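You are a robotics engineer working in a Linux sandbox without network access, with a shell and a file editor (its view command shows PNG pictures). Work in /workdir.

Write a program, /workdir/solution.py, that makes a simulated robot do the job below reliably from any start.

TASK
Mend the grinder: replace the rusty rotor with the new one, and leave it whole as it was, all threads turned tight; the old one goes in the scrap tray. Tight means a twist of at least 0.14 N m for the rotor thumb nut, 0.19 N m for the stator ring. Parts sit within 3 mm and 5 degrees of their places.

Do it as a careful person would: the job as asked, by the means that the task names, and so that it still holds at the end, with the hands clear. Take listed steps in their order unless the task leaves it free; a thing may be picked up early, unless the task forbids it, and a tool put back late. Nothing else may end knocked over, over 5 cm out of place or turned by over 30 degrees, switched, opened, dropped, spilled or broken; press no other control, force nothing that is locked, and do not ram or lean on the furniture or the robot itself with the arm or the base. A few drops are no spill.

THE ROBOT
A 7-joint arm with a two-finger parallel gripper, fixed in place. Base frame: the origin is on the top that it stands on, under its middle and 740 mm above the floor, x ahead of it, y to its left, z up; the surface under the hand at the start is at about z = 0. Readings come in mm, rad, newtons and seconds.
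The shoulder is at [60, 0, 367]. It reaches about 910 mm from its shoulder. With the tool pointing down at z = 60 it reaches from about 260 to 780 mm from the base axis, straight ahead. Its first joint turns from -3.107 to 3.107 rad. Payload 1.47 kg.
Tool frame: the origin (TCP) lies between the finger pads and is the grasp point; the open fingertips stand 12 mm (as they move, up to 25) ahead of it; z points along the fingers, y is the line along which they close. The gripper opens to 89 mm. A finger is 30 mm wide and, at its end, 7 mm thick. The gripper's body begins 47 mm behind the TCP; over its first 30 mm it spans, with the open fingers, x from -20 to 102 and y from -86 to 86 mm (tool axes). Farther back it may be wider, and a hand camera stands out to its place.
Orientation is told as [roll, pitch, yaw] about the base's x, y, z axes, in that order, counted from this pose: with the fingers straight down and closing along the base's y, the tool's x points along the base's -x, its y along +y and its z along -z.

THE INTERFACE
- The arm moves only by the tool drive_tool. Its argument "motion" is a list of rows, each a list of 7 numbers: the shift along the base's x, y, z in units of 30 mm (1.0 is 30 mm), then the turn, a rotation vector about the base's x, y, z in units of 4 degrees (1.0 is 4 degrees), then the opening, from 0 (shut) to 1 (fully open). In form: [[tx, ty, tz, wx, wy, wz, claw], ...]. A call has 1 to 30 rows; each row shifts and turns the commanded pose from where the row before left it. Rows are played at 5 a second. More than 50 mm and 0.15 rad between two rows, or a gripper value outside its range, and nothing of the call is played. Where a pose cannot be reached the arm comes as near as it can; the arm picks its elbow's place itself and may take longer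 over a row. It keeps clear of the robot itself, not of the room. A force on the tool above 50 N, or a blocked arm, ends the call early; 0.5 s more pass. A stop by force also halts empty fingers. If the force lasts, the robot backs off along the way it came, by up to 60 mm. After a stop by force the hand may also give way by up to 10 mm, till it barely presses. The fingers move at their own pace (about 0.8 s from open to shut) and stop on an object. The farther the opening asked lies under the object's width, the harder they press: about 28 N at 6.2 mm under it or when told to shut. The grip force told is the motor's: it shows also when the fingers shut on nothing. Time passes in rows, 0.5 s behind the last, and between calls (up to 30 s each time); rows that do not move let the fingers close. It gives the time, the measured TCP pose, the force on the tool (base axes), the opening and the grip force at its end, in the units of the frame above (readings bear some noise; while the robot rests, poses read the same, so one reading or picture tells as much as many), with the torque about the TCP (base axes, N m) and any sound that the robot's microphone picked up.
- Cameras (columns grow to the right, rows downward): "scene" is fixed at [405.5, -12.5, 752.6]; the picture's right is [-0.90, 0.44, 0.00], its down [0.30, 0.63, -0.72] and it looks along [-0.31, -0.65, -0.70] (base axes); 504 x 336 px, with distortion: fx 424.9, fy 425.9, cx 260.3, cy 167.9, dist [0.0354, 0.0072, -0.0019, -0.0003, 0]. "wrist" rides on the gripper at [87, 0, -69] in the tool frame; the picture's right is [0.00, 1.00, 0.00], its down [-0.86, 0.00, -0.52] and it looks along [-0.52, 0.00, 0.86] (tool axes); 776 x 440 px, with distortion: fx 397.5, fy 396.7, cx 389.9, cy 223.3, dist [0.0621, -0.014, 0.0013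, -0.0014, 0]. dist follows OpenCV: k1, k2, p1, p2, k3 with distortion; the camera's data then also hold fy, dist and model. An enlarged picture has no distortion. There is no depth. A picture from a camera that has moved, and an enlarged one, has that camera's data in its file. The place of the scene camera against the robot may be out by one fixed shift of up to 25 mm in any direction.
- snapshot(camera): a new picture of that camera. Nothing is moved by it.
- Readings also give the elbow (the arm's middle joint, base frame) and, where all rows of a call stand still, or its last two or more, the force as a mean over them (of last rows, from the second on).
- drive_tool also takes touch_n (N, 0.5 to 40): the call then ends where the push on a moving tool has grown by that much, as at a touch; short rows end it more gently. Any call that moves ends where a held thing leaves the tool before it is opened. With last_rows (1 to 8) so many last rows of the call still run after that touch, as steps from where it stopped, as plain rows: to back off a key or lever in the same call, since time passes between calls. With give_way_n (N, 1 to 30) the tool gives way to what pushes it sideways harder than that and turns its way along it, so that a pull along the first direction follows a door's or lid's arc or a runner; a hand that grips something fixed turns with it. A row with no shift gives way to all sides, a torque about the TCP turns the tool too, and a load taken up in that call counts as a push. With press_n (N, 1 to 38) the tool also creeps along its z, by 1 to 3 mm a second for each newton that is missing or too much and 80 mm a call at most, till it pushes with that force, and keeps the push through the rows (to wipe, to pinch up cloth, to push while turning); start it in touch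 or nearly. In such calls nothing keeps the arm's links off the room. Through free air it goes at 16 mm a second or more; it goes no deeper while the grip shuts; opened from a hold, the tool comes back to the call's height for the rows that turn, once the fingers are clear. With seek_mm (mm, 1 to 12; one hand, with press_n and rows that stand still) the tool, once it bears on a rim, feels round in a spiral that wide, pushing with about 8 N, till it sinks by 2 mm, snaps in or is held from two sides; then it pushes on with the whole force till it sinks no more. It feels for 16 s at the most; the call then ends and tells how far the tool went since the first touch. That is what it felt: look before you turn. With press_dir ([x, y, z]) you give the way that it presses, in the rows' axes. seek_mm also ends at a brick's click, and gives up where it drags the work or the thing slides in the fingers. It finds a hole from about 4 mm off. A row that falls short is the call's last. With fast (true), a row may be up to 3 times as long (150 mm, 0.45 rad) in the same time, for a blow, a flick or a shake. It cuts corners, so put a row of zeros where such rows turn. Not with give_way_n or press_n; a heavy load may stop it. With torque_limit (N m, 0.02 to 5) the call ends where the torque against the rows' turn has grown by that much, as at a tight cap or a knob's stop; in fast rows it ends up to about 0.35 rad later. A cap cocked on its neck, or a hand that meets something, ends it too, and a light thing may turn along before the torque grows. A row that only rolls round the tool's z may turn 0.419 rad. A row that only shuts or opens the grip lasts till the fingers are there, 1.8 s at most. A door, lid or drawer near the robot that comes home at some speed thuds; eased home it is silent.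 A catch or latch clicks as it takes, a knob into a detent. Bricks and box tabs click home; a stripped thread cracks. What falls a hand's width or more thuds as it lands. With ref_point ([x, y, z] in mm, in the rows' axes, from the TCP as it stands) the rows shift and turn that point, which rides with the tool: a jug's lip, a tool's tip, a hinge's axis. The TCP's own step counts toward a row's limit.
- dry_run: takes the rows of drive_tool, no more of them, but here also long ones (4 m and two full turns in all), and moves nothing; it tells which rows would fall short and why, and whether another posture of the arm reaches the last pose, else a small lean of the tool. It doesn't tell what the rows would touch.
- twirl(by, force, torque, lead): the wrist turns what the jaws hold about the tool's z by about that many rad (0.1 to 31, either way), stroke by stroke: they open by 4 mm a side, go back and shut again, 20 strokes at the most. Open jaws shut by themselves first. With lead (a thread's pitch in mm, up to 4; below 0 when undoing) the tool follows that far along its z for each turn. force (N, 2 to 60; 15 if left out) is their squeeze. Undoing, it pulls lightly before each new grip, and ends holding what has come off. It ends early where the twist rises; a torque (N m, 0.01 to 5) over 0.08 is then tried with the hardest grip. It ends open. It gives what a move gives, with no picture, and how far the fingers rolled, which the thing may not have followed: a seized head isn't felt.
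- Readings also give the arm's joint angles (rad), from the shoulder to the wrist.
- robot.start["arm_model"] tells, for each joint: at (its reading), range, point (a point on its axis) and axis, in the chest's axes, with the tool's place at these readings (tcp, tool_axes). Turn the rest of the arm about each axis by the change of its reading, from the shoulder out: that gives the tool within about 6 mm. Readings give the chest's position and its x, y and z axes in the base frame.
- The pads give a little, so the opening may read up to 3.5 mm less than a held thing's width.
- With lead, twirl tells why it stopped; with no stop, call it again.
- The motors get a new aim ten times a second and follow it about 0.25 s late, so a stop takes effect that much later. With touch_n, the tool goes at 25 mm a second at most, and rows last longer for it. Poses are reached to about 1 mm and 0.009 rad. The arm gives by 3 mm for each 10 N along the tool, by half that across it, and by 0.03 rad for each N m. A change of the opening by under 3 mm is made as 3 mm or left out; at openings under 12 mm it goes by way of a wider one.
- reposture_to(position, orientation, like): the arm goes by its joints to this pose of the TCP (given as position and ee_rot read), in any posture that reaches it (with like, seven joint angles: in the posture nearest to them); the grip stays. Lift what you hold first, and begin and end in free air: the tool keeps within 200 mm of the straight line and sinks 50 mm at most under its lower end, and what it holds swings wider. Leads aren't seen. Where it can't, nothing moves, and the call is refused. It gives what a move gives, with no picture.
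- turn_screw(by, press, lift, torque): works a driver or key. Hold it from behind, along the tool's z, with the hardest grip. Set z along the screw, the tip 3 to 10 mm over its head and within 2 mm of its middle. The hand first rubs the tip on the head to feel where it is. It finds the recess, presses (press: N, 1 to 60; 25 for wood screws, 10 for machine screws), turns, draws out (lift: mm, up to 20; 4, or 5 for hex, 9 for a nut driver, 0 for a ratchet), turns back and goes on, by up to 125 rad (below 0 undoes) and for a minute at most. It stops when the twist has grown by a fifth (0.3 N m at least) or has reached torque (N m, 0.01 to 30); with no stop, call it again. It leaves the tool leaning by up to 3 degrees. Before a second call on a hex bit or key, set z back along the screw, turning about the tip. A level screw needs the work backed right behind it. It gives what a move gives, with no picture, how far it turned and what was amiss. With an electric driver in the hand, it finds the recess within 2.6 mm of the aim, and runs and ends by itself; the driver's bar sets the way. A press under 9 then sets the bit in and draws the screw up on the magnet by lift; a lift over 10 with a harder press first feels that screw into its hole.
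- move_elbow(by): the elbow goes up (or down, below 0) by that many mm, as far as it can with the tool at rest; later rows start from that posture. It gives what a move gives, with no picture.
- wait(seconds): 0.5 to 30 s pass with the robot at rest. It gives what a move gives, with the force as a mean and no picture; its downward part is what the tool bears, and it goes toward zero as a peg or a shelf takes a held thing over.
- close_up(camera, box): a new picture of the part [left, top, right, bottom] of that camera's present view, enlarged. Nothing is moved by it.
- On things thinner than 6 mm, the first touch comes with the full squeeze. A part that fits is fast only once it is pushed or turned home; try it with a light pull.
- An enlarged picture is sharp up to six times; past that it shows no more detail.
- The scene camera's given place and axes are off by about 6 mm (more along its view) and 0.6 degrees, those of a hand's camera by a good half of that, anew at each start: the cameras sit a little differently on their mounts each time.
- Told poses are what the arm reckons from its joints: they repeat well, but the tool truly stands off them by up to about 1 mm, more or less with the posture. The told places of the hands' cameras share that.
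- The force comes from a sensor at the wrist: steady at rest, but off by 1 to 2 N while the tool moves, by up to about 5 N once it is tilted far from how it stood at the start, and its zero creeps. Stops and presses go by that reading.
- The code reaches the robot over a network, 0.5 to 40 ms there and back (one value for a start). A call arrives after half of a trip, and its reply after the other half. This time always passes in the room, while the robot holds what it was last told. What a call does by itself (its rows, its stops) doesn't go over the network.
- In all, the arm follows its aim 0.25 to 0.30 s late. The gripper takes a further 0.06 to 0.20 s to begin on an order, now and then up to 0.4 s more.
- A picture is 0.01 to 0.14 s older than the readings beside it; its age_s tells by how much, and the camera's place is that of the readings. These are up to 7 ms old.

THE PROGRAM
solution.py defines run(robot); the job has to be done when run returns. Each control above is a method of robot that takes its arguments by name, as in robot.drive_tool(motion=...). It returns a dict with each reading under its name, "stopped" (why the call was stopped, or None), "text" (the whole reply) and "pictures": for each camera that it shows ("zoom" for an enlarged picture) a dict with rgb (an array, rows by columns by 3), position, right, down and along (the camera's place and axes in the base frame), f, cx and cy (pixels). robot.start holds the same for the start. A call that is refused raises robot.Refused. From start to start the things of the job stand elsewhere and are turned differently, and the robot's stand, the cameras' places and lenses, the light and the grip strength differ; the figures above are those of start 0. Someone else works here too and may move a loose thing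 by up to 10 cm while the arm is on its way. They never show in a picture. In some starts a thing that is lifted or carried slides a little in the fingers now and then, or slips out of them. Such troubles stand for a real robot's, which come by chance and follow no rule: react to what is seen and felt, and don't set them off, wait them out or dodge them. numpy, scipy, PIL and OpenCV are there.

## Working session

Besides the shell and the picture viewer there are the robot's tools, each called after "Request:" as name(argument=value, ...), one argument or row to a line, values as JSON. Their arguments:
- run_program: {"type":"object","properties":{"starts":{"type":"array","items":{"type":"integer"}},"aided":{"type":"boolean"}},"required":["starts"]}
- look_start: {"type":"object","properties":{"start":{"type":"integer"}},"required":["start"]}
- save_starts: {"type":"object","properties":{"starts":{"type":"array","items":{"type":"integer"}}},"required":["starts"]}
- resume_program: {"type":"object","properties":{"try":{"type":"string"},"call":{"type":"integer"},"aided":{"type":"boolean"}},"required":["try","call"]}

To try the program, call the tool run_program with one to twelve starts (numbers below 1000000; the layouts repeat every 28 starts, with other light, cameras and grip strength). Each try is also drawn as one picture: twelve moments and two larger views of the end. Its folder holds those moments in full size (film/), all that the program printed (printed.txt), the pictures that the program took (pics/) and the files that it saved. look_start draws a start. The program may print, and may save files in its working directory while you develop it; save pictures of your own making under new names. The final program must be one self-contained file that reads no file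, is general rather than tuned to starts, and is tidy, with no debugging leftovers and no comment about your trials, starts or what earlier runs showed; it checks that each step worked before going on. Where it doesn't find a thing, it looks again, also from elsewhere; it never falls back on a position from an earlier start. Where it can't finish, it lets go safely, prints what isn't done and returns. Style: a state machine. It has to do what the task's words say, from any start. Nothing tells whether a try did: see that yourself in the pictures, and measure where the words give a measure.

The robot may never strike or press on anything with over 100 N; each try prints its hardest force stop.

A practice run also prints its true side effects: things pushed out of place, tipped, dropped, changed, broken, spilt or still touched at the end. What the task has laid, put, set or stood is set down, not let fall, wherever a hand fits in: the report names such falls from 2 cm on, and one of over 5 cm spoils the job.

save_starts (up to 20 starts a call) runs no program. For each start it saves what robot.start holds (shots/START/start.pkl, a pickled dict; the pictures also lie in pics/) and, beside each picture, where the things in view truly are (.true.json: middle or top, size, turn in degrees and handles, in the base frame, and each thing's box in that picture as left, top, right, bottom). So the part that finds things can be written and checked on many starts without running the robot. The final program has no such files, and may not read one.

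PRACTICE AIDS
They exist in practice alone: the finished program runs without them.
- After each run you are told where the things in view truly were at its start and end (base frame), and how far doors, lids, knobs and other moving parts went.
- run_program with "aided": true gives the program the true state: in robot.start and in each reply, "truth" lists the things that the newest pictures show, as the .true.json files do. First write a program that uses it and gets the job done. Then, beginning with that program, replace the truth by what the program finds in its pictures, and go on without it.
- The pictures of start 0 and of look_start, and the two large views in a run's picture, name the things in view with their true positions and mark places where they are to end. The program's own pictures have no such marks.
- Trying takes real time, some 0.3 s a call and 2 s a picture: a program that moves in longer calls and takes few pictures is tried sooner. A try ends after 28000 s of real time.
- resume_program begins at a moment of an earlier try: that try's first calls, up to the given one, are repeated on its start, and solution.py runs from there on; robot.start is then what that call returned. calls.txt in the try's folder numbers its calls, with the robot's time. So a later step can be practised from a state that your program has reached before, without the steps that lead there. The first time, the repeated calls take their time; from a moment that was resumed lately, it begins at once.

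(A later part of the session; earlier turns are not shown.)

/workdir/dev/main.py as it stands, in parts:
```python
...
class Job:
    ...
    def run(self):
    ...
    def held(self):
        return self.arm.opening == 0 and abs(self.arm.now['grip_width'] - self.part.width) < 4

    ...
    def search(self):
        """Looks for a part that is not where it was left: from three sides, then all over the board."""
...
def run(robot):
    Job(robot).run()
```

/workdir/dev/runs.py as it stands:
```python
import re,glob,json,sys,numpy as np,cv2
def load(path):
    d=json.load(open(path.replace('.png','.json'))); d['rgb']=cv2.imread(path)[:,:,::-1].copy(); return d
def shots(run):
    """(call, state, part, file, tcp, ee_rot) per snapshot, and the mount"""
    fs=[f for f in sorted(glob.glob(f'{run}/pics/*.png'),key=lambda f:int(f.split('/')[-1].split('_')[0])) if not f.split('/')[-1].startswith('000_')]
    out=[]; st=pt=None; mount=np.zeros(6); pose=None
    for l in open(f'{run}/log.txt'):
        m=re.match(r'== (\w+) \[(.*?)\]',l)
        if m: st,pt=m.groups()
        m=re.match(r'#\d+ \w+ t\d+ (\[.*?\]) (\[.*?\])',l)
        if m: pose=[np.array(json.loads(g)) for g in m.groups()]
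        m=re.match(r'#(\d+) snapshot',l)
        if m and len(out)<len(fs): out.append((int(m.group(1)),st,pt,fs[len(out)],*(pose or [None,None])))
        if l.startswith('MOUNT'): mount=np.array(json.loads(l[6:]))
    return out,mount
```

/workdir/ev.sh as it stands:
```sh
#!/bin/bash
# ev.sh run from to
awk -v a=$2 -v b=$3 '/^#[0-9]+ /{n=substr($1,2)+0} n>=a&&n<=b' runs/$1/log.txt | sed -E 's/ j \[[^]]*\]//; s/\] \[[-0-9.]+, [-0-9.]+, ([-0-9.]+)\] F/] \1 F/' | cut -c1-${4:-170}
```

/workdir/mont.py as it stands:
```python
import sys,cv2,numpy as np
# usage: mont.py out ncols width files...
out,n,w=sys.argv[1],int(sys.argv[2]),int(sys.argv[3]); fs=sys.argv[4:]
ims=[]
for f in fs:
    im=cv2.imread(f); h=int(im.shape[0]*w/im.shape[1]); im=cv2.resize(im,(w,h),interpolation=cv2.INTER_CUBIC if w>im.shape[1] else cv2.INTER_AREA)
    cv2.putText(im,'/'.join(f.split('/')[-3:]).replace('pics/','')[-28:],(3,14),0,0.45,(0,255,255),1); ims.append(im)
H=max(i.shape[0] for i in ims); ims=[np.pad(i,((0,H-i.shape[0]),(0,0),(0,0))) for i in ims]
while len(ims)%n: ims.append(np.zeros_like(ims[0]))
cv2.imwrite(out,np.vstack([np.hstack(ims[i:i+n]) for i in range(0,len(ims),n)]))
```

Request:
run_program(
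  starts=[4,17,2,3,5,6,7,9,10,11],
  aided=true,
)

```text
start 4: the program ran to its end; ended at 530 s after 371 calls; force stops 0; side effects: none; picture: runs/021_start4/film.png
truly, at the start (base frame, mm): new rotor middle [593.0, -464.0, 21.0], turned -130.0 degrees; grinder hopper middle [325.0, -480.0, 134.0], turned 0.0 degrees; hopper lid middle [325.0, -480.0, 165.0], turned 0.0 degrees; stator ring middle [325.0, -480.0, 89.0], turned 0.0 degrees; scrap top [55.0, -455.0, 13.0], turned 0.0 degrees; colloid grinder middle [318.0, -423.0, 56.0], turned 0.0 degrees; scrap tray middle [55.0, -455.0, 22.0], turned 0.0 degrees; grinder kit board middle [325.0, -435.0, 5.0], turned 0.0 degrees; grinder leaflet middle [345.0, -124.0, 133.0], turned 10.0 degrees
truly, at the end (base frame, mm): grinder hopper middle [326.0, -481.0, 134.0], turned 0.0 degrees; hopper lid middle [325.0, -480.0, 165.0], turned 0.0 degrees; stator ring middle [325.0, -480.0, 89.0], turned -62.0 degrees; rusty rotor middle [54.0, -456.0, 25.0], turned -30.0 degrees; scrap top [55.0, -455.0, 13.0], turned 0.0 degrees; colloid grinder middle [318.0, -423.0, 56.0], turned 0.0 degrees; grinder kit board middle [325.0, -435.0, 5.0], turned 0.0 degrees; scrap tray middle [55.0, -455.0, 22.0], turned 0.0 degrees; grinder leaflet middle [345.0, -124.0, 133.0], turned 10.0 degrees
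The grinder is whole and tight with its new rotor; the rusty one lies in the scrap tray.
t 530

start 17: the program ran to its end; ended at 505 s after 353 calls; force stops 0; side effects: none; picture: runs/021_start17/film.png
truly, at the start (base frame, mm): new rotor middle [474.0, -448.0, 21.0], turned 124.0 degrees; grinder hopper middle [286.0, -534.0, 134.0], turned 45.0 degrees; hopper lid middle [286.0, -534.0, 165.0], turned 45.0 degrees; stator ring middle [286.0, -534.0, 89.0], turned 45.0 degrees; scrap top [78.0, -707.0, 13.0], turned 45.0 degrees; grinder leaflet middle [125.0, -233.0, 133.0], turned 47.0 degrees; colloid grinder middle [241.0, -499.0, 56.0], turned 45.0 degrees; grinder kit board middle [254.0, -502.0, 5.0], turned 45.0 degrees
truly, at the end (base frame, mm): grinder hopper middle [287.0, -534.0, 134.0], turned 45.0 degrees; hopper lid middle [286.0, -534.0, 165.0], turned 45.0 degrees; stator ring middle [286.0, -534.0, 89.0], turned -14.0 degrees; rusty rotor middle [77.0, -707.0, 25.0], turned 23.0 degrees; scrap top [78.0, -708.0, 13.0], turned 45.0 degrees; colloid grinder middle [241.0, -499.0, 56.0], turned 45.0 degrees; grinder kit board middle [254.0, -502.0, 5.0], turned 45.0 degrees; grinder leaflet middle [125.0, -233.0, 133.0], turned 47.0 degrees; scrap tray middle [78.0, -708.0, 22.0], turned 45.0 degrees
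The grinder is whole and tight with its new rotor; the rusty one lies in the scrap tray.
t 505

start 2: the program ran to its end; ended at 702 s after 468 calls; force stops 0; side effects: none; picture: runs/021_start2/film.png
truly, at the start (base frame, mm): new rotor middle [210.0, -365.0, 21.0], turned -55.0 degrees; grinder hopper middle [280.0, -475.0, 134.0], turned 90.0 degrees; hopper lid middle [280.0, -475.0, 165.0], turned 90.0 degrees; stator ring middle [280.0, -475.0, 89.0], turned 90.0 degrees; scrap top [255.0, -745.0, 13.0], turned 90.0 degrees
truly, at the end (base frame, mm): grinder hopper middle [281.0, -476.0, 134.0], turned 90.0 degrees; hopper lid middle [281.0, -475.0, 165.0], turned 90.0 degrees; stator ring middle [281.0, -475.0, 89.0], turned 25.0 degrees; rusty rotor middle [252.0, -730.0, 25.0], turned 80.0 degrees; scrap top [256.0, -745.0, 13.0], turned 90.0 degrees; colloid grinder middle [224.0, -482.0, 56.0], turned 90.0 degrees; grinder kit board middle [236.0, -475.0, 5.0], turned 90.0 degrees; scrap tray middle [256.0, -745.0, 22.0], turned 90.0 degrees
The grinder is whole and tight with its new rotor; the rusty one lies in the scrap tray.
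t 702 new rotor#193:the fingers missed the new rotor; new rotor#199:search; thumb nut#277:the thumb nut binds on its thread

start 3: the program ran to its end; ended at 529 s after 371 calls; force stops 0; side effects: none; picture: runs/021_start3/film.png
truly, at the start (base frame, mm): new rotor middle [299.0, -293.0, 21.0], turned 146.0 degrees; grinder hopper middle [330.0, -525.0, 134.0], turned 90.0 degrees; hopper lid middle [330.0, -525.0, 165.0], turned 90.0 degrees; stator ring middle [330.0, -525.0, 89.0], turned 90.0 degrees; scrap top [305.0, -795.0, 13.0], turned 90.0 degrees
truly, at the end (base frame, mm): grinder hopper middle [331.0, -526.0, 134.0], turned 90.0 degrees; hopper lid middle [331.0, -526.0, 165.0], turned 90.0 degrees; stator ring middle [330.0, -526.0, 89.0], turned 26.0 degrees; rusty rotor middle [300.0, -785.0, 25.0], turned 78.0 degrees; scrap top [305.0, -795.0, 13.0], turned 90.0 degrees; colloid grinder middle [273.0, -533.0, 56.0], turned 90.0 degrees; grinder kit board middle [285.0, -525.0, 5.0], turned 90.0 degrees; scrap tray middle [305.0, -795.0, 22.0], turned 90.0 degrees; grinder leaflet middle [-22.0, -505.0, 133.0], turned 86.0 degrees
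The grinder is whole and tight with its new rotor; the rusty one lies in the scrap tray.
t 529 hopper lid#341:the fingers missed the hopper lid; hopper lid#347:search

start 5: the program ran to its end; ended at 500 s after 356 calls; force stops 0; side effects: none; picture: runs/021_start5/film.png
truly, at the start (base frame, mm): new rotor middle [428.0, -298.0, 21.0], turned -22.0 degrees; grinder hopper middle [380.0, -425.0, 134.0], turned 90.0 degrees; hopper lid middle [380.0, -425.0, 165.0], turned 90.0 degrees; stator ring middle [380.0, -425.0, 89.0], turned 90.0 degrees; scrap top [355.0, -695.0, 13.0], turned 90.0 degrees; grinder leaflet middle [25.0, -451.0, 133.0], turned 75.0 degrees
truly, at the end (base frame, mm): grinder hopper middle [382.0, -425.0, 134.0], turned 90.0 degrees; hopper lid middle [382.0, -426.0, 165.0], turned 90.0 degrees; stator ring middle [380.0, -425.0, 89.0], turned 30.0 degrees; rusty rotor middle [348.0, -680.0, 25.0], turned 74.0 degrees; scrap top [355.0, -695.0, 13.0], turned 90.0 degrees; colloid grinder middle [323.0, -432.0, 56.0], turned 90.0 degrees; grinder kit board middle [335.0, -425.0, 5.0], turned 90.0 degrees; scrap tray middle [355.0, -695.0, 22.0], turned 90.0 degrees; grinder leaflet middle [25.0, -451.0, 133.0], turned 75.0 degrees
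The grinder is whole and tight with its new rotor; the rusty one lies in the scrap tray.
t 500

start 6: the program ran to its end; ended at 508 s after 353 calls; force stops 0; side effects: none; picture: runs/021_start6/film.png
truly, at the start (base frame, mm): new rotor middle [368.0, -281.0, 21.0], turned 92.0 degrees; grinder hopper middle [330.0, -525.0, 134.0], turned 90.0 degrees; hopper lid middle [330.0, -525.0, 165.0], turned 90.0 degrees; stator ring middle [330.0, -525.0, 89.0], turned 90.0 degrees; scrap top [305.0, -795.0, 13.0], turned 90.0 degrees; grinder leaflet middle [-40.0, -478.0, 133.0], turned 107.0 degrees; colloid grinder middle [273.0, -532.0, 56.0], turned 90.0 degrees
truly, at the end (base frame, mm): grinder hopper middle [331.0, -526.0, 134.0], turned 90.0 degrees; hopper lid middle [331.0, -526.0, 165.0], turned 90.0 degrees; stator ring middle [330.0, -525.0, 89.0], turned 28.0 degrees; rusty rotor middle [305.0, -783.0, 25.0], turned 81.0 degrees; scrap top [305.0, -795.0, 13.0], turned 90.0 degrees; colloid grinder middle [273.0, -532.0, 56.0], turned 90.0 degrees; grinder kit board middle [285.0, -525.0, 5.0], turned 90.0 degrees; scrap tray middle [305.0, -795.0, 22.0], turned 90.0 degrees; grinder leaflet middle [-40.0, -478.0, 133.0], turned 107.0 degrees
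The grinder is whole and tight with its new rotor; the rusty one lies in the scrap tray.
t 508

start 7: the program ran to its end; ended at 586 s after 417 calls; force stops 0; side effects: none; picture: runs/021_start7/film.png
truly, at the start (base frame, mm): new rotor middle [193.0, -355.0, 21.0], turned 124.0 degrees; grinder hopper middle [230.0, -525.0, 134.0], turned 90.0 degrees; hopper lid middle [230.0, -525.0, 165.0], turned 90.0 degrees; stator ring middle [230.0, -525.0, 89.0], turned 90.0 degrees; scrap top [205.0, -795.0, 13.0], turned 90.0 degrees; grinder leaflet middle [-104.0, -598.0, 133.0], turned 91.0 degrees
truly, at the end (base frame, mm): grinder hopper middle [231.0, -522.0, 134.0], turned 94.0 degrees; hopper lid middle [231.0, -522.0, 165.0], turned 90.0 degrees; stator ring middle [230.0, -522.0, 89.0], turned -114.0 degrees; rusty rotor middle [202.0, -776.0, 25.0], turned 85.0 degrees; scrap top [205.0, -795.0, 13.0], turned 90.0 degrees; colloid grinder middle [173.0, -530.0, 56.0], turned 91.0 degrees; grinder kit board middle [185.0, -525.0, 5.0], turned 90.0 degrees; grinder leaflet middle [-104.0, -598.0, 133.0], turned 91.0 degrees; scrap tray middle [205.0, -795.0, 22.0], turned 90.0 degrees
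The grinder is whole and tight with its new rotor; the rusty one lies in the scrap tray.
t 586 stator ring#95:stopped in row 9: the held thing left the too; thumb nut#175:stopped in row 10: the held thing left the to; stator ring#313:the fingers missed the stator ring; stator ring#319:search; stator ring#332:stopped in row 3: the held thing left the too

start 9: the program ran to its end; ended at 754 s after 474 calls; force stops 0; side effects: none; picture: runs/021_start9/film.png
truly, at the start (base frame, mm): new rotor middle [483.0, -432.0, 21.0], turned -15.0 degrees; grinder hopper middle [375.0, -530.0, 134.0], turned 0.0 degrees; hopper lid middle [375.0, -530.0, 165.0], turned 0.0 degrees; stator ring middle [375.0, -530.0, 89.0], turned 0.0 degrees; scrap top [105.0, -505.0, 13.0], turned 0.0 degrees; grinder leaflet middle [405.0, -168.0, 133.0], turned -10.0 degrees
truly, at the end (base frame, mm): grinder hopper middle [376.0, -531.0, 134.0], turned -1.0 degrees; hopper lid middle [377.0, -531.0, 165.0], turned -1.0 degrees; stator ring middle [375.0, -531.0, 89.0], turned -64.0 degrees; rusty rotor middle [106.0, -505.0, 25.0], turned -26.0 degrees; scrap top [105.0, -506.0, 13.0], turned 0.0 degrees; colloid grinder middle [368.0, -474.0, 56.0], turned 0.0 degrees; grinder kit board middle [375.0, -486.0, 5.0], turned 0.0 degrees; scrap tray middle [105.0, -506.0, 22.0], turned 0.0 degrees; grinder leaflet middle [405.0, -168.0, 133.0], turned -10.0 degrees
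The grinder is whole and tight with its new rotor; the rusty one lies in the scrap tray.
t 754 thumb nut#256:the thumb nut binds on its thread; hopper#422:the hopper did not go into its place

start 10: the program ran to its end; ended at 513 s after 355 calls; force stops 0; side effects: none; picture: runs/021_start10/film.png
truly, at the start (base frame, mm): new rotor middle [276.0, -260.0, 21.0], turned -59.0 degrees; grinder hopper middle [330.0, -475.0, 134.0], turned 90.0 degrees; hopper lid middle [330.0, -475.0, 165.0], turned 90.0 degrees; stator ring middle [330.0, -475.0, 89.0], turned 90.0 degrees; scrap top [305.0, -745.0, 13.0], turned 90.0 degrees
truly, at the end (base frame, mm): grinder hopper middle [330.0, -476.0, 134.0], turned 90.0 degrees; hopper lid middle [330.0, -477.0, 165.0], turned 87.0 degrees; stator ring middle [330.0, -475.0, 89.0], turned 31.0 degrees; rusty rotor middle [299.0, -730.0, 25.0], turned 79.0 degrees; scrap top [305.0, -745.0, 13.0], turned 90.0 degrees; colloid grinder middle [273.0, -482.0, 56.0], turned 90.0 degrees; grinder kit board middle [285.0, -475.0, 5.0], turned 90.0 degrees; scrap tray middle [305.0, -745.0, 22.0], turned 90.0 degrees; grinder leaflet middle [-26.0, -578.0, 133.0], turned 75.0 degrees
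The grinder is whole and tight with its new rotor; the rusty one lies in the scrap tray.
t 513

start 11: the program ran to its end; ended at 315 s after 212 calls; force stops 0; side effects: none; picture: runs/021_start11/film.png
truly, at the start (base frame, mm): new rotor middle [270.0, -344.0, 21.0], turned -84.0 degrees; grinder hopper middle [180.0, -525.0, 134.0], turned 90.0 degrees; hopper lid middle [180.0, -525.0, 165.0], turned 90.0 degrees; stator ring middle [180.0, -525.0, 89.0], turned 90.0 degrees; scrap top [155.0, -795.0, 13.0], turned 90.0 degrees; colloid grinder middle [123.0, -532.0, 56.0], turned 90.0 degrees
truly, at the end (base frame, mm): new rotor middle [270.0, -344.0, 21.0], turned -84.0 degrees; grinder hopper middle [108.0, -631.0, 34.0], turned 81.0 degrees; hopper lid middle [220.0, -630.0, 22.0], turned 97.0 degrees; rotor thumb nut middle [57.0, -696.0, 21.0], turned 99.0 degrees; stator ring middle [155.0, -373.0, 39.0], turned -23.0 degrees; rusty rotor middle [180.0, -525.0, 81.0], turned 90.0 degrees; scrap top [155.0, -795.0, 13.0], turned 90.0 degrees; colloid grinder middle [123.0, -532.0, 56.0], turned 90.0 degrees; scrap tray middle [155.0, -795.0, 22.0], turned 90.0 degrees; grinder kit board middle [135.0, -525.0, 5.0], turned 90.0 degrees; grinder leaflet middle [-153.0, -505.0, 133.0], turned 98.0 degrees
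Not finished: the thumb nut was not found standing anywhere. Still to do: thumb nut to the board; rusty rotor to the tray; new rotor to the grinder; thumb nut to the grinder; stator ring to the grinder; hopper to the grinder; hopper lid to the grinder
t 315 thumb nut#156:stopped in row 1: the held thing left the too; thumb nut#161:search; thumb nut#168:search; thumb nut#180:search; thumb nut#211:the thumb nut was not found standing anywhere
```

```bash
cd /workdir && ./ev.sh 021_start11 150 162 190 | grep -v "settle\|measure"; grep "~ rotor thumb" runs/021_start11/log.txt | tail -4; echo; grep -n "~ colloid" runs/021_start*/log.txt | cut -c1-130 | head -40
```

```text
#150 dr10 t224 [180.8, -524.2, 130.6] -2.487 F [-0.3, -0.6, -0.1] Tz 0.0 w 23.9 28 
      ~ rotor thumb nut [181.0, -525.0, 108.0] tilt 0 yaw -139.0 rel [0.2, -0.8, -22.6]
#151 dr5 t226 [180.7, -523.8, 137.1] -2.49 F [0.0, -0.3, -0.7] Tz 0.0 w 23.9 28 
      ~ rotor thumb nut [181.0, -525.0, 115.0] tilt 0 yaw -139.0 rel [0.3, -1.2, -22.1]
   . comes_free -> True 
== lift [thumb nut]
#152 dr1 t227 [180.6, -523.8, 142.3] -2.49 F [0.4, -0.4, -0.6] Tz 0.0 w 23.9 28 
      ~ rotor thumb nut [181.0, -525.0, 121.0] tilt 0 yaw -139.0 rel [0.4, -1.2, -21.3]
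== park [thumb nut]
   . parking_spot -> ([60.17, -692.18, 9.0], -1.67) 
#153 dr1 t228 [180.2, -523.9, 155.1] -2.49 F [0.3, -0.4, -0.6] Tz 0.01 w 23.9 28 
      ~ rotor thumb nut [180.0, -525.0, 133.0] tilt 0 yaw -139.0 rel [-0.2, -1.1, -22.1]
#154 mo t229 [180.8, -524.3, 156.1] -2.489 F [0.2, -0.4, -0.7] Tz 0.0 w 23.9 28 out of reach, approached as far as the arm can: row 1
      ~ rotor thumb nut [181.0, -525.0, 134.0] tilt 0 yaw -139.0 rel [0.2, -0.7, -22.1]
#155 dr18 t233 [60.4, -692.1, 155.6] 1.473 F [0.2, -0.3, -0.3] Tz 0.01 w 22.8 1 
      ~ rotor thumb nut [62.0, -694.0, 57.0] tilt 52 yaw 98.0 rel [1.6, -1.9, -98.6]
#156 dr3 t234 [60.4, -691.6, 146.7] 1.475 F [0.3, -0.3, -0.5] Tz 0.0 w 0.0 23 heard: thud | stopped in row 1: the held thing left the tool;M
      ~ rotor thumb nut [57.0, -696.0, 21.0] tilt 90 yaw 99.0 rel [-3.4, -4.4, -125.7]
== recover [thumb nut]
#157 dr1 t235 [60.4, -691.6, 146.7] 1.475 F [0.0, -0.4, -0.3] Tz 0.0 w 39.9 0 
#158 dr3 t236 [60.6, -692.0, 191.9] 1.475 F [0.5, -0.4, -0.2] Tz 0.0 w 39.9 0 
== locate [thumb nut]
#159 dr2 t238 [60.0, -691.0, 111.0] 1.475 F [0.1, 0.0, -1.0] Tz 0.0 w 39.9 0 
#160 dr2 t238 [60.1, -691.2, 111.8] 1.475 F [0.1, -0.18, -0.27] Tz 0.01 w 39.9 0 
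#161 snapshot wrist 
   . find thumb nut ([60.4, -691.6, 9.0], 30) -> None 
== search [thumb nut]
#162 dr1 t240 [60.9, -691.4, 150.3] 1.475 F [0.3, -0.2, -0.3] Tz 0.0 w 39.9 0 
      ~ rotor thumb nut [180.0, -525.0, 133.0] tilt 0 yaw -139.0 rel [-0.2, -1.1, -22.1]
      ~ rotor thumb nut [181.0, -525.0, 134.0] tilt 0 yaw -139.0 rel [0.2, -0.7, -22.1]
      ~ rotor thumb nut [62.0, -694.0, 57.0] tilt 52 yaw 98.0 rel [1.6, -1.9, -98.6]
      ~ rotor thumb nut [57.0, -696.0, 21.0] tilt 90 yaw 99.0 rel [-3.4, -4.4, -125.7]

runs/021_start2/log.txt:556:      ~ colloid grinder [224.0, -482.0, 56.0] tilt 0 yaw 90.0 rel [-56.2, -6.3, -68.9]
runs/021_start3/log.txt:536:      ~ colloid grinder [273.0, -533.0, 56.0] tilt 0 yaw 90.0 rel [-57.7, -7.7, -45.3]
runs/021_start7/log.txt:196:      ~ colloid grinder [173.0, -530.0, 56.0] tilt 0 yaw 91.0 rel [-55.5, -6.9, -46.8]
runs/021_start7/log.txt:203:      ~ colloid grinder [173.0, -531.0, 56.0] tilt 0 yaw 91.0 rel [-55.6, -6.9, -47.6]
runs/021_start7/log.txt:501:      ~ colloid grinder [173.0, -530.0, 56.0] tilt 0 yaw 91.0 rel [-56.0, -7.2, -71.3]
runs/021_start9/log.txt:255:      ~ colloid grinder [368.0, -474.0, 56.0] tilt 0 yaw 0.0 rel [-7.0, 57.1, -71.5]
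```

```bash
cd /workdir && ./ev.sh 021_start2 240 279 170 | grep -v "settle\|measure\|w 3[56].[0-9] 0"
```

```text
#240 dr1 t346 [282.0, -475.7, 136.4] -2.278 F [0.6, 0.4, -0.4] Tz -0.02 w 23.7 28 
      ~ rotor thumb nut [282.0, -476.0, 116.0] tilt 0 yaw -151.0 rel [0.0, -0.3, -20.4]
#241 dr10 t348 [280.8, -474.9, 127.7] -2.279 F [-0.3, 0.5, -0.2] Tz -0.02 w 23.7 28 stopped in row 7: touch
      ~ rotor thumb nut [280.0, -475.0, 108.0] tilt 0 yaw -151.0 rel [-0.8, -0.1, -19.7]
   . lower 127.65 -> 0.05 
== screw_on [thumb nut]
#242 dr1 t348 [280.8, -475.0, 127.7] -2.279 F [-2.3, 3.6, 3.1] Tz -0.03 w 23.7 28 
#243 dr10 t351 [279.9, -475.4, 127.0] 0.01 F [-1.2, 3.6, 1.8] Tz 0.01 w 23.7 28 
      ~ rotor thumb nut [280.0, -475.0, 107.0] tilt 0 yaw -18.0 rel [0.1, 0.4, -20.0]
#244 dr5 t353 [279.9, -475.4, 127.0] 0.007 F [-0.6, 2.5, -2.7] Tz -0.03 w 23.7 28 stopped in row 5: touch
#245 dr1 t354 [279.9, -475.4, 127.0] 0.007 F [-2.6, 6.1, 1.8] Tz -0.03 w 23.7 28 
   . comes_free -> False 
#248 dr1 t360 [280.4, -475.3, 125.6] -2.283 F [0.43, 0.4, -0.56] Tz -0.01 w 23.7 28 
#249 dr10 t363 [280.5, -475.3, 124.9] -0.003 F [0.7, 1.1, 2.0] Tz 0.01 w 23.7 28 
      ~ rotor thumb nut [280.0, -475.0, 106.0] tilt 0 yaw 113.0 rel [-0.5, 0.3, -18.9]
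#252 dr1 t368 [280.3, -475.3, 124.1] -2.28 F [0.49, 0.82, -0.33] Tz -0.03 w 24.1 28 
#253 dr10 t370 [280.6, -475.2, 123.3] 0.003 F [0.5, 0.6, -0.7] Tz -0.01 w 24.1 28 
      ~ rotor thumb nut [280.0, -475.0, 105.0] tilt 0 yaw -116.0 rel [-0.6, 0.2, -18.3]
#256 dr1 t376 [280.4, -475.6, 123.2] -2.276 F [-0.24, 0.85, -0.17] Tz -0.01 w 23.3 28 
      ~ grinder hopper [193.0, -581.0, 34.0] tilt 0 yaw 73.0 rel [-87.4, -105.4, -89.2]
#257 dr10 t379 [281.3, -475.5, 122.5] 0.002 F [-0.8, 0.1, -0.6] Tz 0.01 w 23.3 28 
#260 dr1 t384 [280.8, -475.2, 122.7] -2.278 F [-0.53, 1.41, -0.04] Tz 0.0 w 24.1 28 
#261 dr10 t386 [280.7, -475.5, 121.9] 0.005 F [-2.1, 3.1, 1.0] Tz 0.0 w 24.1 28 
      ~ rotor thumb nut [280.0, -475.0, 104.0] tilt 0 yaw 145.0 rel [-0.7, 0.5, -17.9]
#264 dr1 t391 [280.3, -475.6, 121.8] -2.277 F [-0.23, 1.18, -0.12] Tz 0.0 w 24.1 28 
      ~ new rotor [281.0, -475.0, 81.0] tilt 0 yaw -56.0 rel [0.7, 0.6, -40.8]
#265 dr10 t394 [281.1, -475.5, 120.8] 0.007 F [-0.3, 0.3, -0.4] Tz 0.01 w 24.1 28 
      ~ rotor thumb nut [280.0, -475.0, 103.0] tilt 0 yaw -84.0 rel [-1.1, 0.5, -17.8]
#268 dr1 t398 [280.6, -475.4, 120.4] -2.276 F [-0.84, 1.53, 0.17] Tz 0.01 w 23.3 28 
#269 dr10 t401 [280.8, -475.4, 119.9] 0.005 F [-2.3, 2.8, 1.3] Tz 0.01 w 23.3 28 
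      ~ rotor thumb nut [280.0, -475.0, 102.0] tilt 0 yaw 47.0 rel [-0.8, 0.4, -17.9]
#272 dr1 t406 [280.1, -475.9, 119.4] -2.276 F [-0.92, 1.73, 0.1] Tz 0.01 w 24.1 28 
#273 dr10 t408 [281.5, -475.2, 118.5] 0.005 F [1.3, 1.5, -0.1] Tz 0.01 w 24.1 28 
      ~ stator ring [321.0, -339.0, 39.0] tilt 0 yaw -53.0 rel [39.5, 136.2, -79.5]
      ~ rotor thumb nut [280.0, -475.0, 101.0] tilt 0 yaw 177.0 rel [-1.5, 0.2, -17.5]
#276 dr1 t413 [280.7, -475.3, 118.7] -2.276 F [-0.35, 1.33, -0.05] Tz -0.01 w 23.7 28 
#277 dr10 t416 [280.5, -476.0, 118.6] 1.182 F [-0.8, 0.8, 0.1] Tz -0.03 w 23.7 28 stopped in row 8: the torque grew by the amount asked;M
      ~ new rotor [280.0, -475.0, 81.0] tilt 0 yaw -115.0 rel [-0.5, 1.0, -37.6]
== after_fault [thumb nut] the thumb nut binds on its thread
== recover [thumb nut]
#278 dr5 t417 [280.5, -476.0, 118.6] 1.182 F [-0.2, 0.3, -0.5] Tz -0.04 w 23.7 28 stopped in row 4: touch
#279 dr1 t418 [280.5, -476.0, 118.6] 1.182 F [0.05, 0.17, -0.47] Tz -0.03 w 23.7 29 
   . comes_free -> False 
```

```bash
cd /workdir && cat > dev/t_turns.py <<'E'
import re,glob,json,sys,numpy as np
def wrap(a): return (a+np.pi)%(2*np.pi)-np.pi
for f in sorted(glob.glob(sys.argv[1]+'/log.txt')):
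    st=None; out=[]; last=None; tot=0; yaw={}; z={}
    for l in open(f):
        m=re.match(r'== (\w+) \[(.*?)\]',l)
        if m:
            if st in('screw_on','unscrew','tighten'):
                nm='rotor thumb nut' if pt=='thumb nut' else pt
                out.append('%s%s %.1f(y%d>%d z%d>%d)'%(st[0].upper() if st!='tighten' else 't',pt[-4:].strip()[0],abs(tot),y0,yaw.get(nm,999),z0,z.get(nm,0)))
            st,pt=m.groups(); tot=0; nm='rotor thumb nut' if pt=='thumb nut' else pt; y0=yaw.get(nm,999); z0=z.get(nm,0)
        m=re.match(r'\s+~ (.*?) \[.*?, .*?, (.*?)\] tilt (\S+) yaw (\S+)',l)
        if m: yaw[m.group(1)]=float(m.group(4)); z[m.group(1)]=float(m.group(2))
        m=re.match(r'#\d+ dr\d* t\d+ (\[.*?\]) (\[.*?\]).* j (\[.*?\]) w (\S+) (\S+)',l)
        if m:
            r=json.loads(m.group(2))[2]; j=json.loads(m.group(3))[6]
            if last is not None and float(m.group(5))>10:
                d=wrap(r-last[0]); dj=-(j-last[1])
                if abs(dj)>2.5: d+=2*np.pi*np.round((dj-d)/(2*np.pi))
                tot+=d
            last=(r,j)
    print(f.split('/')[1][4:],*out)
E
python3 dev/t_turns.py 'runs/021_*'; ./ev.sh 021_start7 92 104 170 | grep -v "settle\|measure"
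```

```text
start10 Ur 24.0(y999>27 z0>101) Un 40.0(y999>-150 z0>115) Sn 37.4(y-149>-129 z108>100) tn 0.3(y-129>-129 z100>100) Sr 18.8(y27>50 z94>89) tr 0.0(y50>50 z89>89)
start11 Ur 24.1(y999>27 z0>102) Un 40.0(y999>-139 z0>115)
start17 Ur 24.0(y999>-20 z0>100) Un 40.0(y999>173 z0>116) Sn 37.6(y173>-176 z108>100) tn 0.1(y-176>-176 z100>100) Sr 18.7(y-19>4 z94>89) tr 0.1(y4>4 z89>89)
start2 Ur 24.0(y999>25 z0>101) Un 40.0(y999>-152 z0>115) Sn 34.8(y-151>177 z108>101) Un 40.1(y177>155 z101>116) Sn 37.6(y155>157 z108>100) tn 0.0(y157>157 z100>100) Sr 18.8(y26>48 z94>89) tr 0.0(y48>48 z89>89)
start3 Ur 24.0(y999>26 z0>100) Un 40.0(y999>-151 z0>115) Sn 37.6(y-150>-143 z108>100) tn 0.1(y-143>-143 z100>100) Sr 18.8(y26>48 z94>89) tr 0.0(y48>48 z89>89)
start4 Ur 24.0(y999>-64 z0>100) Un 40.1(y999>121 z0>116) Sn 37.7(y127>128 z108>100) tn 0.1(y128>128 z100>100) Sr 18.8(y-63>-41 z94>89) tr 0.0(y-41>-41 z89>89)
start5 Ur 24.0(y999>24 z0>102) Un 40.1(y999>-141 z0>116) Sn 37.5(y-140>-125 z108>100) tn 0.2(y-125>-125 z100>100) Sr 18.7(y24>47 z94>89) tr 0.1(y47>47 z89>89)
start6 Ur 24.0(y999>27 z0>101) Un 40.1(y999>-150 z0>115) Sn 37.4(y-149>-127 z108>100) tn 0.3(y-127>-127 z100>100) Sr 18.8(y27>49 z94>89) tr 0.0(y49>49 z89>89)
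start7 Ur 24.0(y999>26 z0>101) Ur 8.0(y24>-103 z94>101) Un 40.1(y91>-136 z100>116) Sn 37.7(y180>178 z108>100) tn 0.1(y178>178 z100>100) Sr 18.7(y-112>-90 z94>89) tr 0.2(y-90>-90 z89>89)
start9 Ur 24.0(y999>-72 z0>102) Un 40.0(y999>120 z0>116) Sn 33.7(y121>87 z108>101) Un 40.1(y87>125 z101>116) Sn 37.7(y127>129 z108>100) tn 0.1(y129>129 z100>100) Sr 18.7(y-72>-50 z94>89) tr 0.1(y-50>-50 z89>89)
#92 dr1 t122 [229.2, -524.3, 104.1] -0.115 F [-0.07, -0.18, 0.22] Tz -0.01 w 56.3 28 
      ~ stator ring [231.0, -525.0, 94.0] tilt 0 yaw 157.0 rel [1.8, -0.7, -10.1]
#93 dr10 t124 [229.6, -524.1, 104.1] -2.397 F [1.3, 0.4, -0.4] Tz -0.01 w 56.3 28 
      ~ stator ring [230.0, -525.0, 94.0] tilt 0 yaw 27.0 rel [0.4, -0.9, -10.1]
#94 dr5 t126 [229.5, -523.6, 111.1] -2.4 F [0.0, 0.0, -3.7] Tz -0.01 w 56.3 27 
      ~ stator ring [229.0, -525.0, 101.0] tilt 0 yaw 26.0 rel [-0.5, -1.4, -10.1]
   . comes_free -> True 
== lift [stator ring]
#95 dr9 t128 [229.5, -524.5, 153.0] -2.4 F [0.1, -0.1, -0.2] Tz 0.0 w 40.7 2 stopped in row 9: the held thing left the tool;M
      ~ stator ring [230.0, -525.0, 94.0] tilt 0 yaw 24.0 rel [0.5, -0.5, -59.0]
== recover [stator ring]
#96 dr1 t129 [229.5, -524.5, 153.0] -2.4 F [0.1, -0.2, -0.2] Tz -0.01 w 75.7 0 
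#97 dr3 t130 [229.5, -524.4, 197.9] -2.4 F [0.1, 0.1, 0.1] Tz 0.0 w 75.7 0 
== locate [stator ring]
#98 mo t131 [229.0, -524.5, 198.6] -2.4 F [0.0, 0.0, 0.1] Tz -0.01 w 75.7 0 out of reach, approached as far as the arm can: row 1
#99 dr30 t138 [228.9, -524.3, 197.4] 0.01 F [0.2, -0.3, 0.3] Tz 0.0 w 75.7 0 
#100 dr1 t138 [229.5, -525.0, 198.5] -0.115 F [0.2, -0.5, 0.6] Tz 0.0 w 75.7 0 
#101 dr2 t139 [229.4, -524.9, 197.6] -0.115 F [0.12, 0.02, 0.36] Tz -0.01 w 75.7 0 
#102 snapshot wrist 
   . find stator ring ([229.11, -524.48, 64.0], 30) -> [228.74, -524.56, 64.0] 
== grasp [stator ring]
#103 dr1 t140 [228.9, -524.8, 160.4] -0.113 F [0.3, 0.1, 0.5] Tz -0.01 w 75.7 0 
#104 dr11 t143 [229.2, -524.6, 102.5] -0.115 F [0.0, -0.4, 0.2] Tz 0.0 w 75.7 0 
```

```bash
cd /workdir && ./ev.sh 021_start7 105 114 170 | grep -v "settle\|measure"; echo; ./ev.sh 021_start9 414 424 200 | grep -v "settle\|measure"; cat > dev/t_slides.py <<'E'
import re,glob,json,sys,numpy as np
NM={'hopper lid':'hopper lid','hopper':'grinder hopper','stator ring':'stator ring','thumb nut':'rotor thumb nut','rusty rotor':'rusty rotor','new rotor':'new rotor'}
for f in sorted(glob.glob(sys.argv[1]+'/log.txt')):
    st=None; ref=None; out=[]
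    for l in open(f):
        m=re.match(r'== (\w+) \[(.*?)\]',l)
        if m:
            st,pt=m.groups()
            if st in('grasp','unscrew','screw_on'): ref=None
        m=re.match(r'#(\d+) \w+ t(\d+) (\[.*?\]) (\[.*?\]).* w (\S+) (\S+)(.*)',l)
        if m: n=m.group(1); g=float(m.group(6)); lost='left the tool' in m.group(7); pos=json.loads(m.group(3)); rot=json.loads(m.group(4))
        if m and lost: out.append('LOST %s#%s %s z%.0f'%(pt,n,st,pos[2]))
        m=re.match(r'\s+~ (.*?) (\[.*?\]) tilt (\S+) yaw (\S+) rel (\[.*?\])',l)
        if m and st in('lift','park','scrap','install') and m.group(1)==NM.get(pt) and g>10 and abs(rot[1])<0.03:
            rel=np.array(json.loads(m.group(5))); cur=np.array([np.hypot(*rel[:2]),rel[2],float(m.group(3))])
            if ref is None: ref=cur
            elif np.abs(cur-ref).max()>2.4: out.append('%s#%s %s %s'%(pt,n,st,(cur-ref).round(1).tolist())); ref=cur
    print(f.split('/')[1],'; '.join(out))
E
python3 dev/t_slides.py 'runs/0[12][19]_start*'
```

```text
#105 dr1 t145 [229.2, -524.5, 102.6] -0.115 F [0.13, -0.24, 0.4] Tz -0.03 w 58.1 28 
#106 snapshot wrist 
   . check_hold -> . [0.18, 0.0, 39.08]
== unscrew [stator ring]
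#107 dr10 t149 [228.5, -523.1, 102.8] -2.403 F [-0.1, 2.8, 0.3] Tz -0.21 w 56.1 27 
      ~ stator ring [230.0, -522.0, 94.0] tilt 0 yaw 27.0 rel [1.5, 1.1, -8.8]
      ~ colloid grinder [173.0, -530.0, 56.0] tilt 0 yaw 91.0 rel [-55.5, -6.9, -46.8]
      ~ rotor thumb nut [230.0, -522.0, 100.0] tilt 0 yaw 91.0 rel [1.5, 1.1, -2.8]
#108 dr5 t150 [228.6, -523.9, 103.5] -2.403 F [-0.2, 2.3, 1.3] Tz -0.01 w 56.1 28 stopped in row 4: touch
      ~ stator ring [230.0, -523.0, 94.0] tilt 0 yaw 27.0 rel [1.4, 0.9, -9.5]
      ~ rotor thumb nut [230.0, -523.0, 100.0] tilt 0 yaw 91.0 rel [1.4, 0.9, -3.5]
#109 dr1 t151 [228.6, -524.1, 103.6] -2.403 F [-0.4, 3.5, 0.2] Tz -0.01 w 56.1 28 
      ~ stator ring [230.0, -523.0, 94.0] tilt 1 yaw 27.0 rel [1.4, 1.1, -9.6]
      ~ colloid grinder [173.0, -531.0, 56.0] tilt 0 yaw 91.0 rel [-55.6, -6.9, -47.6]
   . comes_free -> False 
#110 dr1 t152 [228.8, -524.6, 104.1] -2.402 F [0.04, 1.1, -0.2] Tz -0.01 w 68.9 0 
      ~ stator ring [230.0, -523.0, 94.0] tilt 0 yaw 28.0 rel [1.2, 1.6, -10.1]
#111 dr10 t154 [229.0, -525.1, 104.7] -0.119 F [0.0, -0.6, 0.0] Tz 0.01 w 68.9 0 
#112 dr1 t156 [229.6, -522.9, 104.4] -0.115 F [0.06, 2.42, 1.77] Tz -0.02 w 57.6 28 
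#113 dr10 t159 [229.8, -523.0, 104.5] -2.396 F [0.1, 2.8, -0.3] Tz -0.02 w 57.6 28 
      ~ stator ring [230.0, -523.0, 94.0] tilt 1 yaw -103.0 rel [0.2, 0.0, -10.5]
#114 dr5 t160 [229.1, -524.7, 111.7] -2.4 F [0.0, 0.1, -3.4] Tz -0.01 w 57.6 28 
      ~ stator ring [230.0, -525.0, 101.0] tilt 1 yaw -103.0 rel [0.9, -0.3, -10.7]
   . comes_free -> True 
== lift [stator ring]

#414 dr5 t663 [237.5, -493.5, 83.4] 1.326 F [-0.3, 0.1, -1.1] Tz 0.0 w 58.1 28 
      ~ grinder hopper [238.0, -493.0, 59.0] tilt 0 yaw -45.0 rel [0.5, 0.5, -24.4]
== install [hopper]
#415 dr3 t664 [238.1, -493.3, 190.7] 1.326 F [0.1, -0.3, -1.0] Tz 0.0 w 58.1 27 
      ~ grinder hopper [239.0, -493.0, 166.0] tilt 0 yaw -45.0 rel [0.9, 0.3, -24.7]
#416 dr7 t666 [375.6, -532.6, 198.2] 2.114 F [-0.6, 0.3, -0.8] Tz 0.0 w 58.1 28 
      ~ grinder hopper [377.0, -532.0, 174.0] tilt 0 yaw 0.0 rel [1.4, 0.6, -24.2]
#417 dr2 t667 [375.5, -532.8, 198.7] 2.112 F [-0.1, -0.03, -0.85] Tz 0.0 w 58.1 28 
#418 snapshot wrist 
   . check_hold -> . [-1.48, -0.0, 49.58]
#419 dr1 t668 [376.4, -533.7, 177.9] 2.112 F [-0.4, -0.4, -0.7] Tz 0.01 w 58.1 27 
      ~ grinder hopper [378.0, -533.0, 154.0] tilt 0 yaw 0.0 rel [1.6, 0.7, -23.9]
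#420 dr2 t669 [376.5, -533.4, 168.3] 2.112 F [-0.2, 0.1, 0.6] Tz 0.0 w 58.1 27 stopped in row 2: touch
      ~ grinder hopper [378.0, -533.0, 144.0] tilt 1 yaw 0.0 rel [1.5, 0.4, -24.3]
   . lower 158.58 -> 9.72 
#421 dr1 t680 [385.7, -533.4, 167.8] 2.131 F [-1.98, 1.35, 6.97] Tz -0.01 w 58.1 28 the tool went since the first touch: [9.1, 0.2, -0.6]
      ~ new rotor [376.0, -531.0, 81.0] tilt 0 yaw -51.0 rel [-9.7, 2.4, -86.8]
      ~ grinder hopper [387.0, -533.0, 144.0] tilt 0 yaw 1.0 rel [1.3, 0.4, -23.8]
#422 dr1 t694 [378.0, -540.4, 167.5] 2.157 F [-0.63, -0.51, 7.15] Tz 0.01 w 58.1 28 the tool went since the first touch: [-7.7, -7.1, -0.1]
      ~ grinder hopper [379.0, -540.0, 144.0] tilt 1 yaw 2.0 rel [1.0, 0.4, -23.5]
== after_fault [hopper] the hopper did not go into its place
== recover [hopper]
#423 dr3 t695 [374.6, -538.4, 173.1] 2.157 F [-0.1, -0.3, -0.9] Tz 0.0 w 58.1 28 
      ~ grinder hopper [375.0, -538.0, 150.0] tilt 0 yaw 2.0 rel [0.4, 0.4, -23.1]
== park [hopper]
   . parking_spot -> ([221.87, -570.67, 9.0], -0.99) 
#424 dr1 t696 [375.0, -538.5, 185.1] 2.157 F [0.0, -0.3, -0.5] Tz 0.01 w 58.1 28 
      ~ grinder hopper [376.0, -538.0, 162.0] tilt 0 yaw 3.0 rel [1.0, 0.5, -23.1]
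019_start0 
019_start1 LOST hopper#59 park z84; stator ring#306 install [-1.2, -2.5, 0.0]; LOST hopper#347 lift z82; LOST hopper#359 install z191
019_start12 stator ring#289 install [-0.1, -2.1, 4.0]
019_start13 
019_start17 new rotor#200 install [0.0, 0.5, 6.0]; new rotor#201 install [0.2, 0.0, -6.0]
019_start22 
019_start4 
019_start8 stator ring#97 park [-0.3, -4.5, 0.0]; thumb nut#225 install [1.2, -3.0, 0.0]
021_start10 hopper lid#36 park [0.2, -2.6, 0.0]
021_start11 LOST thumb nut#156 park z147; thumb nut#156 park [4.3, -104.4, 90.0]
021_start17 
021_start2 
021_start3 
021_start4 new rotor#219 install [-0.6, 0.0, 5.0]; new rotor#220 install [-0.3, 0.1, -5.0]
021_start5 
021_start6 
021_start7 LOST stator ring#95 lift z153; LOST thumb nut#175 park z156; thumb nut#175 park [19.8, -118.0, 0.0]; LOST stator ring#332 install z169
021_start9 new rotor#200 install [-0.1, -0.1, 6.0]; new rotor#201 install [0.3, 0.8, -6.0]
```

```bash
cd /workdir && cat > dev/t_slip.py <<'E'
import re,glob,json,sys,numpy as np
for f in sorted(glob.glob(sys.argv[1]+'/log.txt')):
    st=None; t=0; t0=0; carry=[]; out=[]
    for l in open(f):
        m=re.match(r'== (\w+) \[(.*?)\]',l)
        if m:
            st,pt=m.groups()
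            if st=='lift': t0=t
        m=re.match(r'#(\d+) \w+ t(\d+) (\[.*?\])(.*)',l)
        if m:
            t=int(m.group(2))
            if 'left the tool' in l: out.append('%s %s +%ds z%.0f'%(pt,st,t-t0,json.loads(m.group(3))[2]))
        if '. lower' in l: carry.append(t-t0)
    if out or len(sys.argv)>2: print(f.split('/')[1],out,carry)
E
python3 dev/t_slip.py 'runs/0[12]*'; ./ev.sh 021_start7 174 181 150 | grep -v "settle\|measure"; python3 - <<'E'
import sys; sys.path.insert(0,'dev')
from runs import *
import subprocess
sh,m=shots('runs/021_start11')
fs=[f for c,st,pt,f,_,_ in sh if c>=161][:4]
subprocess.run(['python3','mont.py','/tmp/m.png','2','776']+fs)
E
```

```text
015_start4 ['new rotor lift +2s z62'] [11, 12, 15, 12, 11, 10, 11]
019_start1 ['hopper park +8s z84', 'hopper lift +2s z82', 'hopper install +3s z191'] [11, 10, 14, 11, 12, 10, 10, 13, 9, 12]
021_start11 ['thumb nut park +8s z147'] [11, 11, 12]
021_start7 ['stator ring lift +2s z153', 'thumb nut park +6s z156', 'stator ring install +3s z169'] [10, 11, 13, 13, 11, 11, 10, 13, 10, 10]
#174 mo t261 [229.8, -523.2, 156.1] -2.398 F [0.0, 0.1, -0.2] Tz -0.03 w 24.0 28 out of reach, approached as far as the arm can: row 1
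#175 dr11 t264 [282.8, -402.8, 155.7] 2.639 F [0.2, -0.2, 0.4] Tz -0.01 w 0.0 22 heard: thud | stopped in row 10: the held thing left the tool;M
      ~ rotor thumb nut [278.0, -423.0, 16.0] tilt 0 yaw -156.0 rel [-4.8, -20.2, -139.7]
== recover [thumb nut]
#176 dr1 t265 [282.8, -402.7, 155.6] 2.639 F [0.2, -0.2, 0.5] Tz -0.01 w 40.0 0 
#177 dr3 t266 [283.0, -402.1, 200.8] 2.639 F [0.4, -0.3, -0.1] Tz 0.0 w 40.0 0 
== locate [thumb nut]
#178 dr2 t267 [283.2, -402.9, 111.9] 2.674 F [-0.1, -0.3, 0.5] Tz -0.01 w 40.0 0 
#179 dr2 t268 [283.2, -402.8, 110.6] 2.674 F [0.15, -0.09, 0.19] Tz -0.01 w 40.0 0 
#180 snapshot wrist 
   . find thumb nut ([282.8, -402.8, 9.0], 30) -> [276.73, -422.58, 9.0] 
#181 dr1 t268 [283.0, -402.5, 151.3] 2.676 F [0.4, -0.6, 0.5] Tz -0.02 w 40.0 0 
```

View /tmp/m.png

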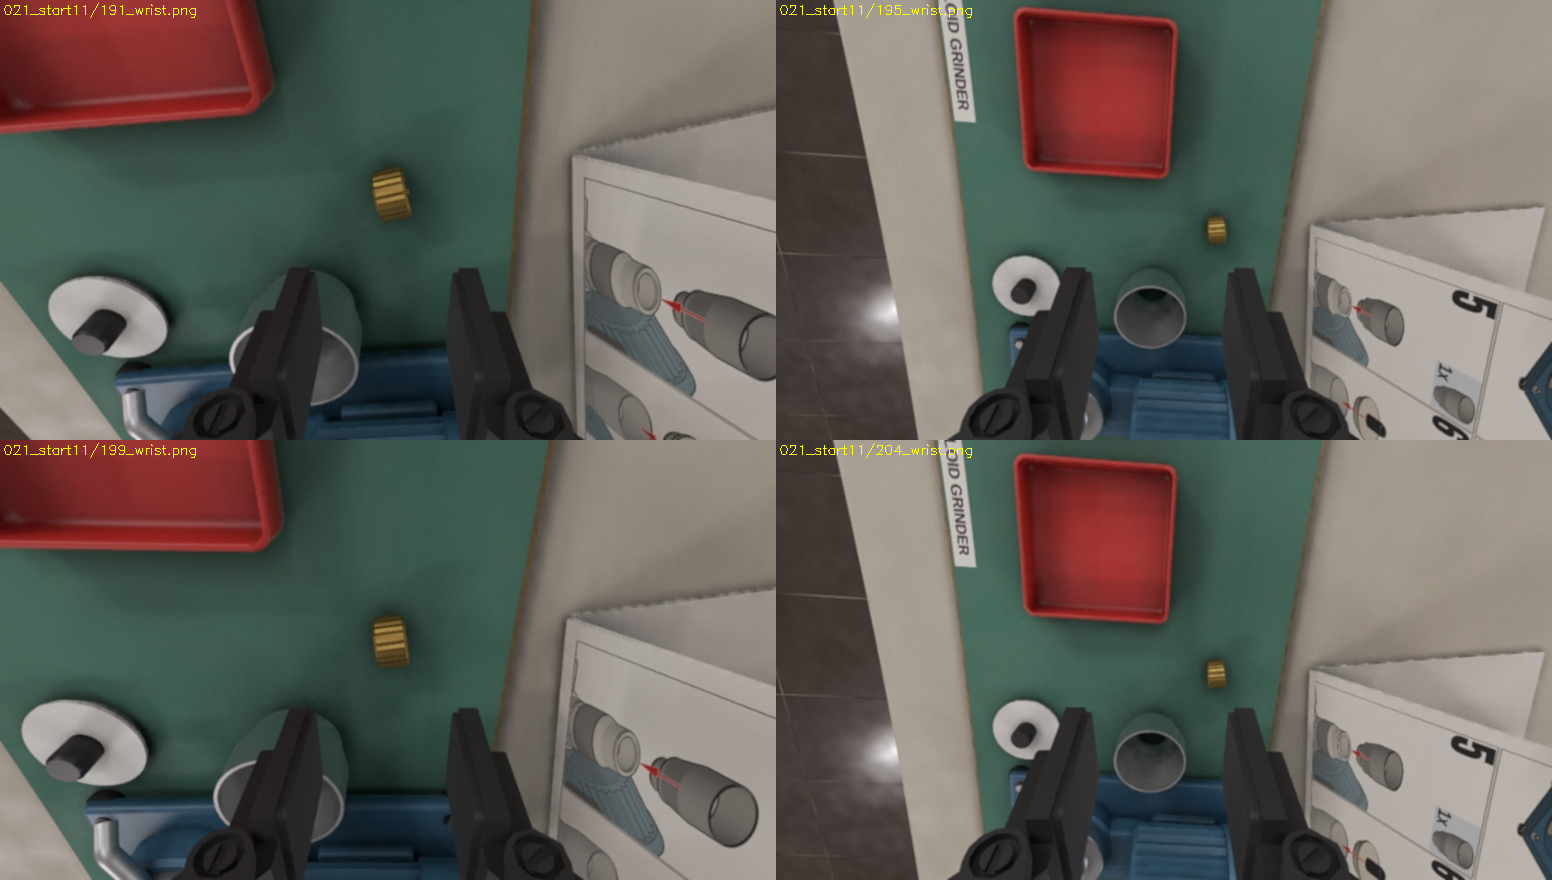

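```bash
cd /workdir && cat > dev/t_aim.py <<'E'
import re,glob,json,sys,numpy as np,collections
NM={'hopper lid':'hopper lid','hopper':'grinder hopper','stator ring':'stator ring','thumb nut':'rotor thumb nut','rusty rotor':'rusty rotor','new rotor':'new rotor'}
D=collections.defaultdict(list)
for f in sorted(glob.glob(sys.argv[1]+'/log.txt')):
    st=None; T={}; axis=None; k=None; held=[]
    for l in open(f):
        m=re.match(r'== (\w+) \[(.*?)\]',l)
        if m: st,pt=m.groups(); k=None
        m=re.match(r'\s+~ (.*?) (\[.*?\]) tilt',l)
        if m:
            T[m.group(1)]=np.array(json.loads(m.group(2)))
            if st=='unscrew' and m.group(1)==NM[pt]: held.append(T[m.group(1)][:2])
        m=re.search(r'check_hold -> \. (\[.*\])',l)
        if m:
            if st=='install': hold=json.loads(m.group(1)); k=0
            else: hold0=json.loads(m.group(1))
        m=re.match(r'#(\d+) dr\d+ t\d+ (\[.*?\]) (\[.*?\])',l)
        if m and k is not None:
            k+=1
            if k==2:
                h=rot[2]-np.pi; e=T[NM[pt]][:2]-np.mean(held,0)
                D[pt].append([e@[np.cos(h),np.sin(h)],e@[np.sin(h),-np.cos(h)],hold[0],hold0[0],hold[2]-hold0[2]])
        if m: rot=json.loads(m.group(3))
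for p,a in D.items():
    a=np.array(a); print(p,len(a),'ex %.2f±%.2f ey %.2f±%.2f hold %.2f±%.2f'%(a[:,0].mean(),a[:,0].std(),a[:,1].mean(),a[:,1].std(),a[:,2].mean(),a[:,2].std()),'| ex with hold 0: %.2f±%.2f'%((a[:,0]+a[:,2]).mean(),(a[:,0]+a[:,2]).std()),'max',np.hypot(a[:,0],a[:,1]).max().round(1),'dz',a[:,4].std().round(2))
E
python3 dev/t_aim.py 'runs/021_*'
```

```text
new rotor 9 ex 0.80±0.78 ey 0.24±0.96 hold -0.46±0.39 | ex with hold 0: 0.34±0.80 max 2.2 dz 0.18
thumb nut 11 ex 0.35±0.49 ey 0.57±0.66 hold -0.29±0.76 | ex with hold 0: 0.06±0.95 max 1.7 dz 1.01
stator ring 9 ex -0.29±0.68 ey 0.38±0.92 hold -0.02±0.60 | ex with hold 0: -0.31±0.89 max 2.0 dz 0.47
hopper 10 ex 2.09±1.40 ey -0.33±0.42 hold -0.87±0.87 | ex with hold 0: 1.21±0.60 max 3.8 dz 0.24
hopper lid 9 ex 0.21±0.76 ey -0.43±0.84 hold -0.41±0.39 | ex with hold 0: -0.20±0.70 max 1.9 dz 0.41
```

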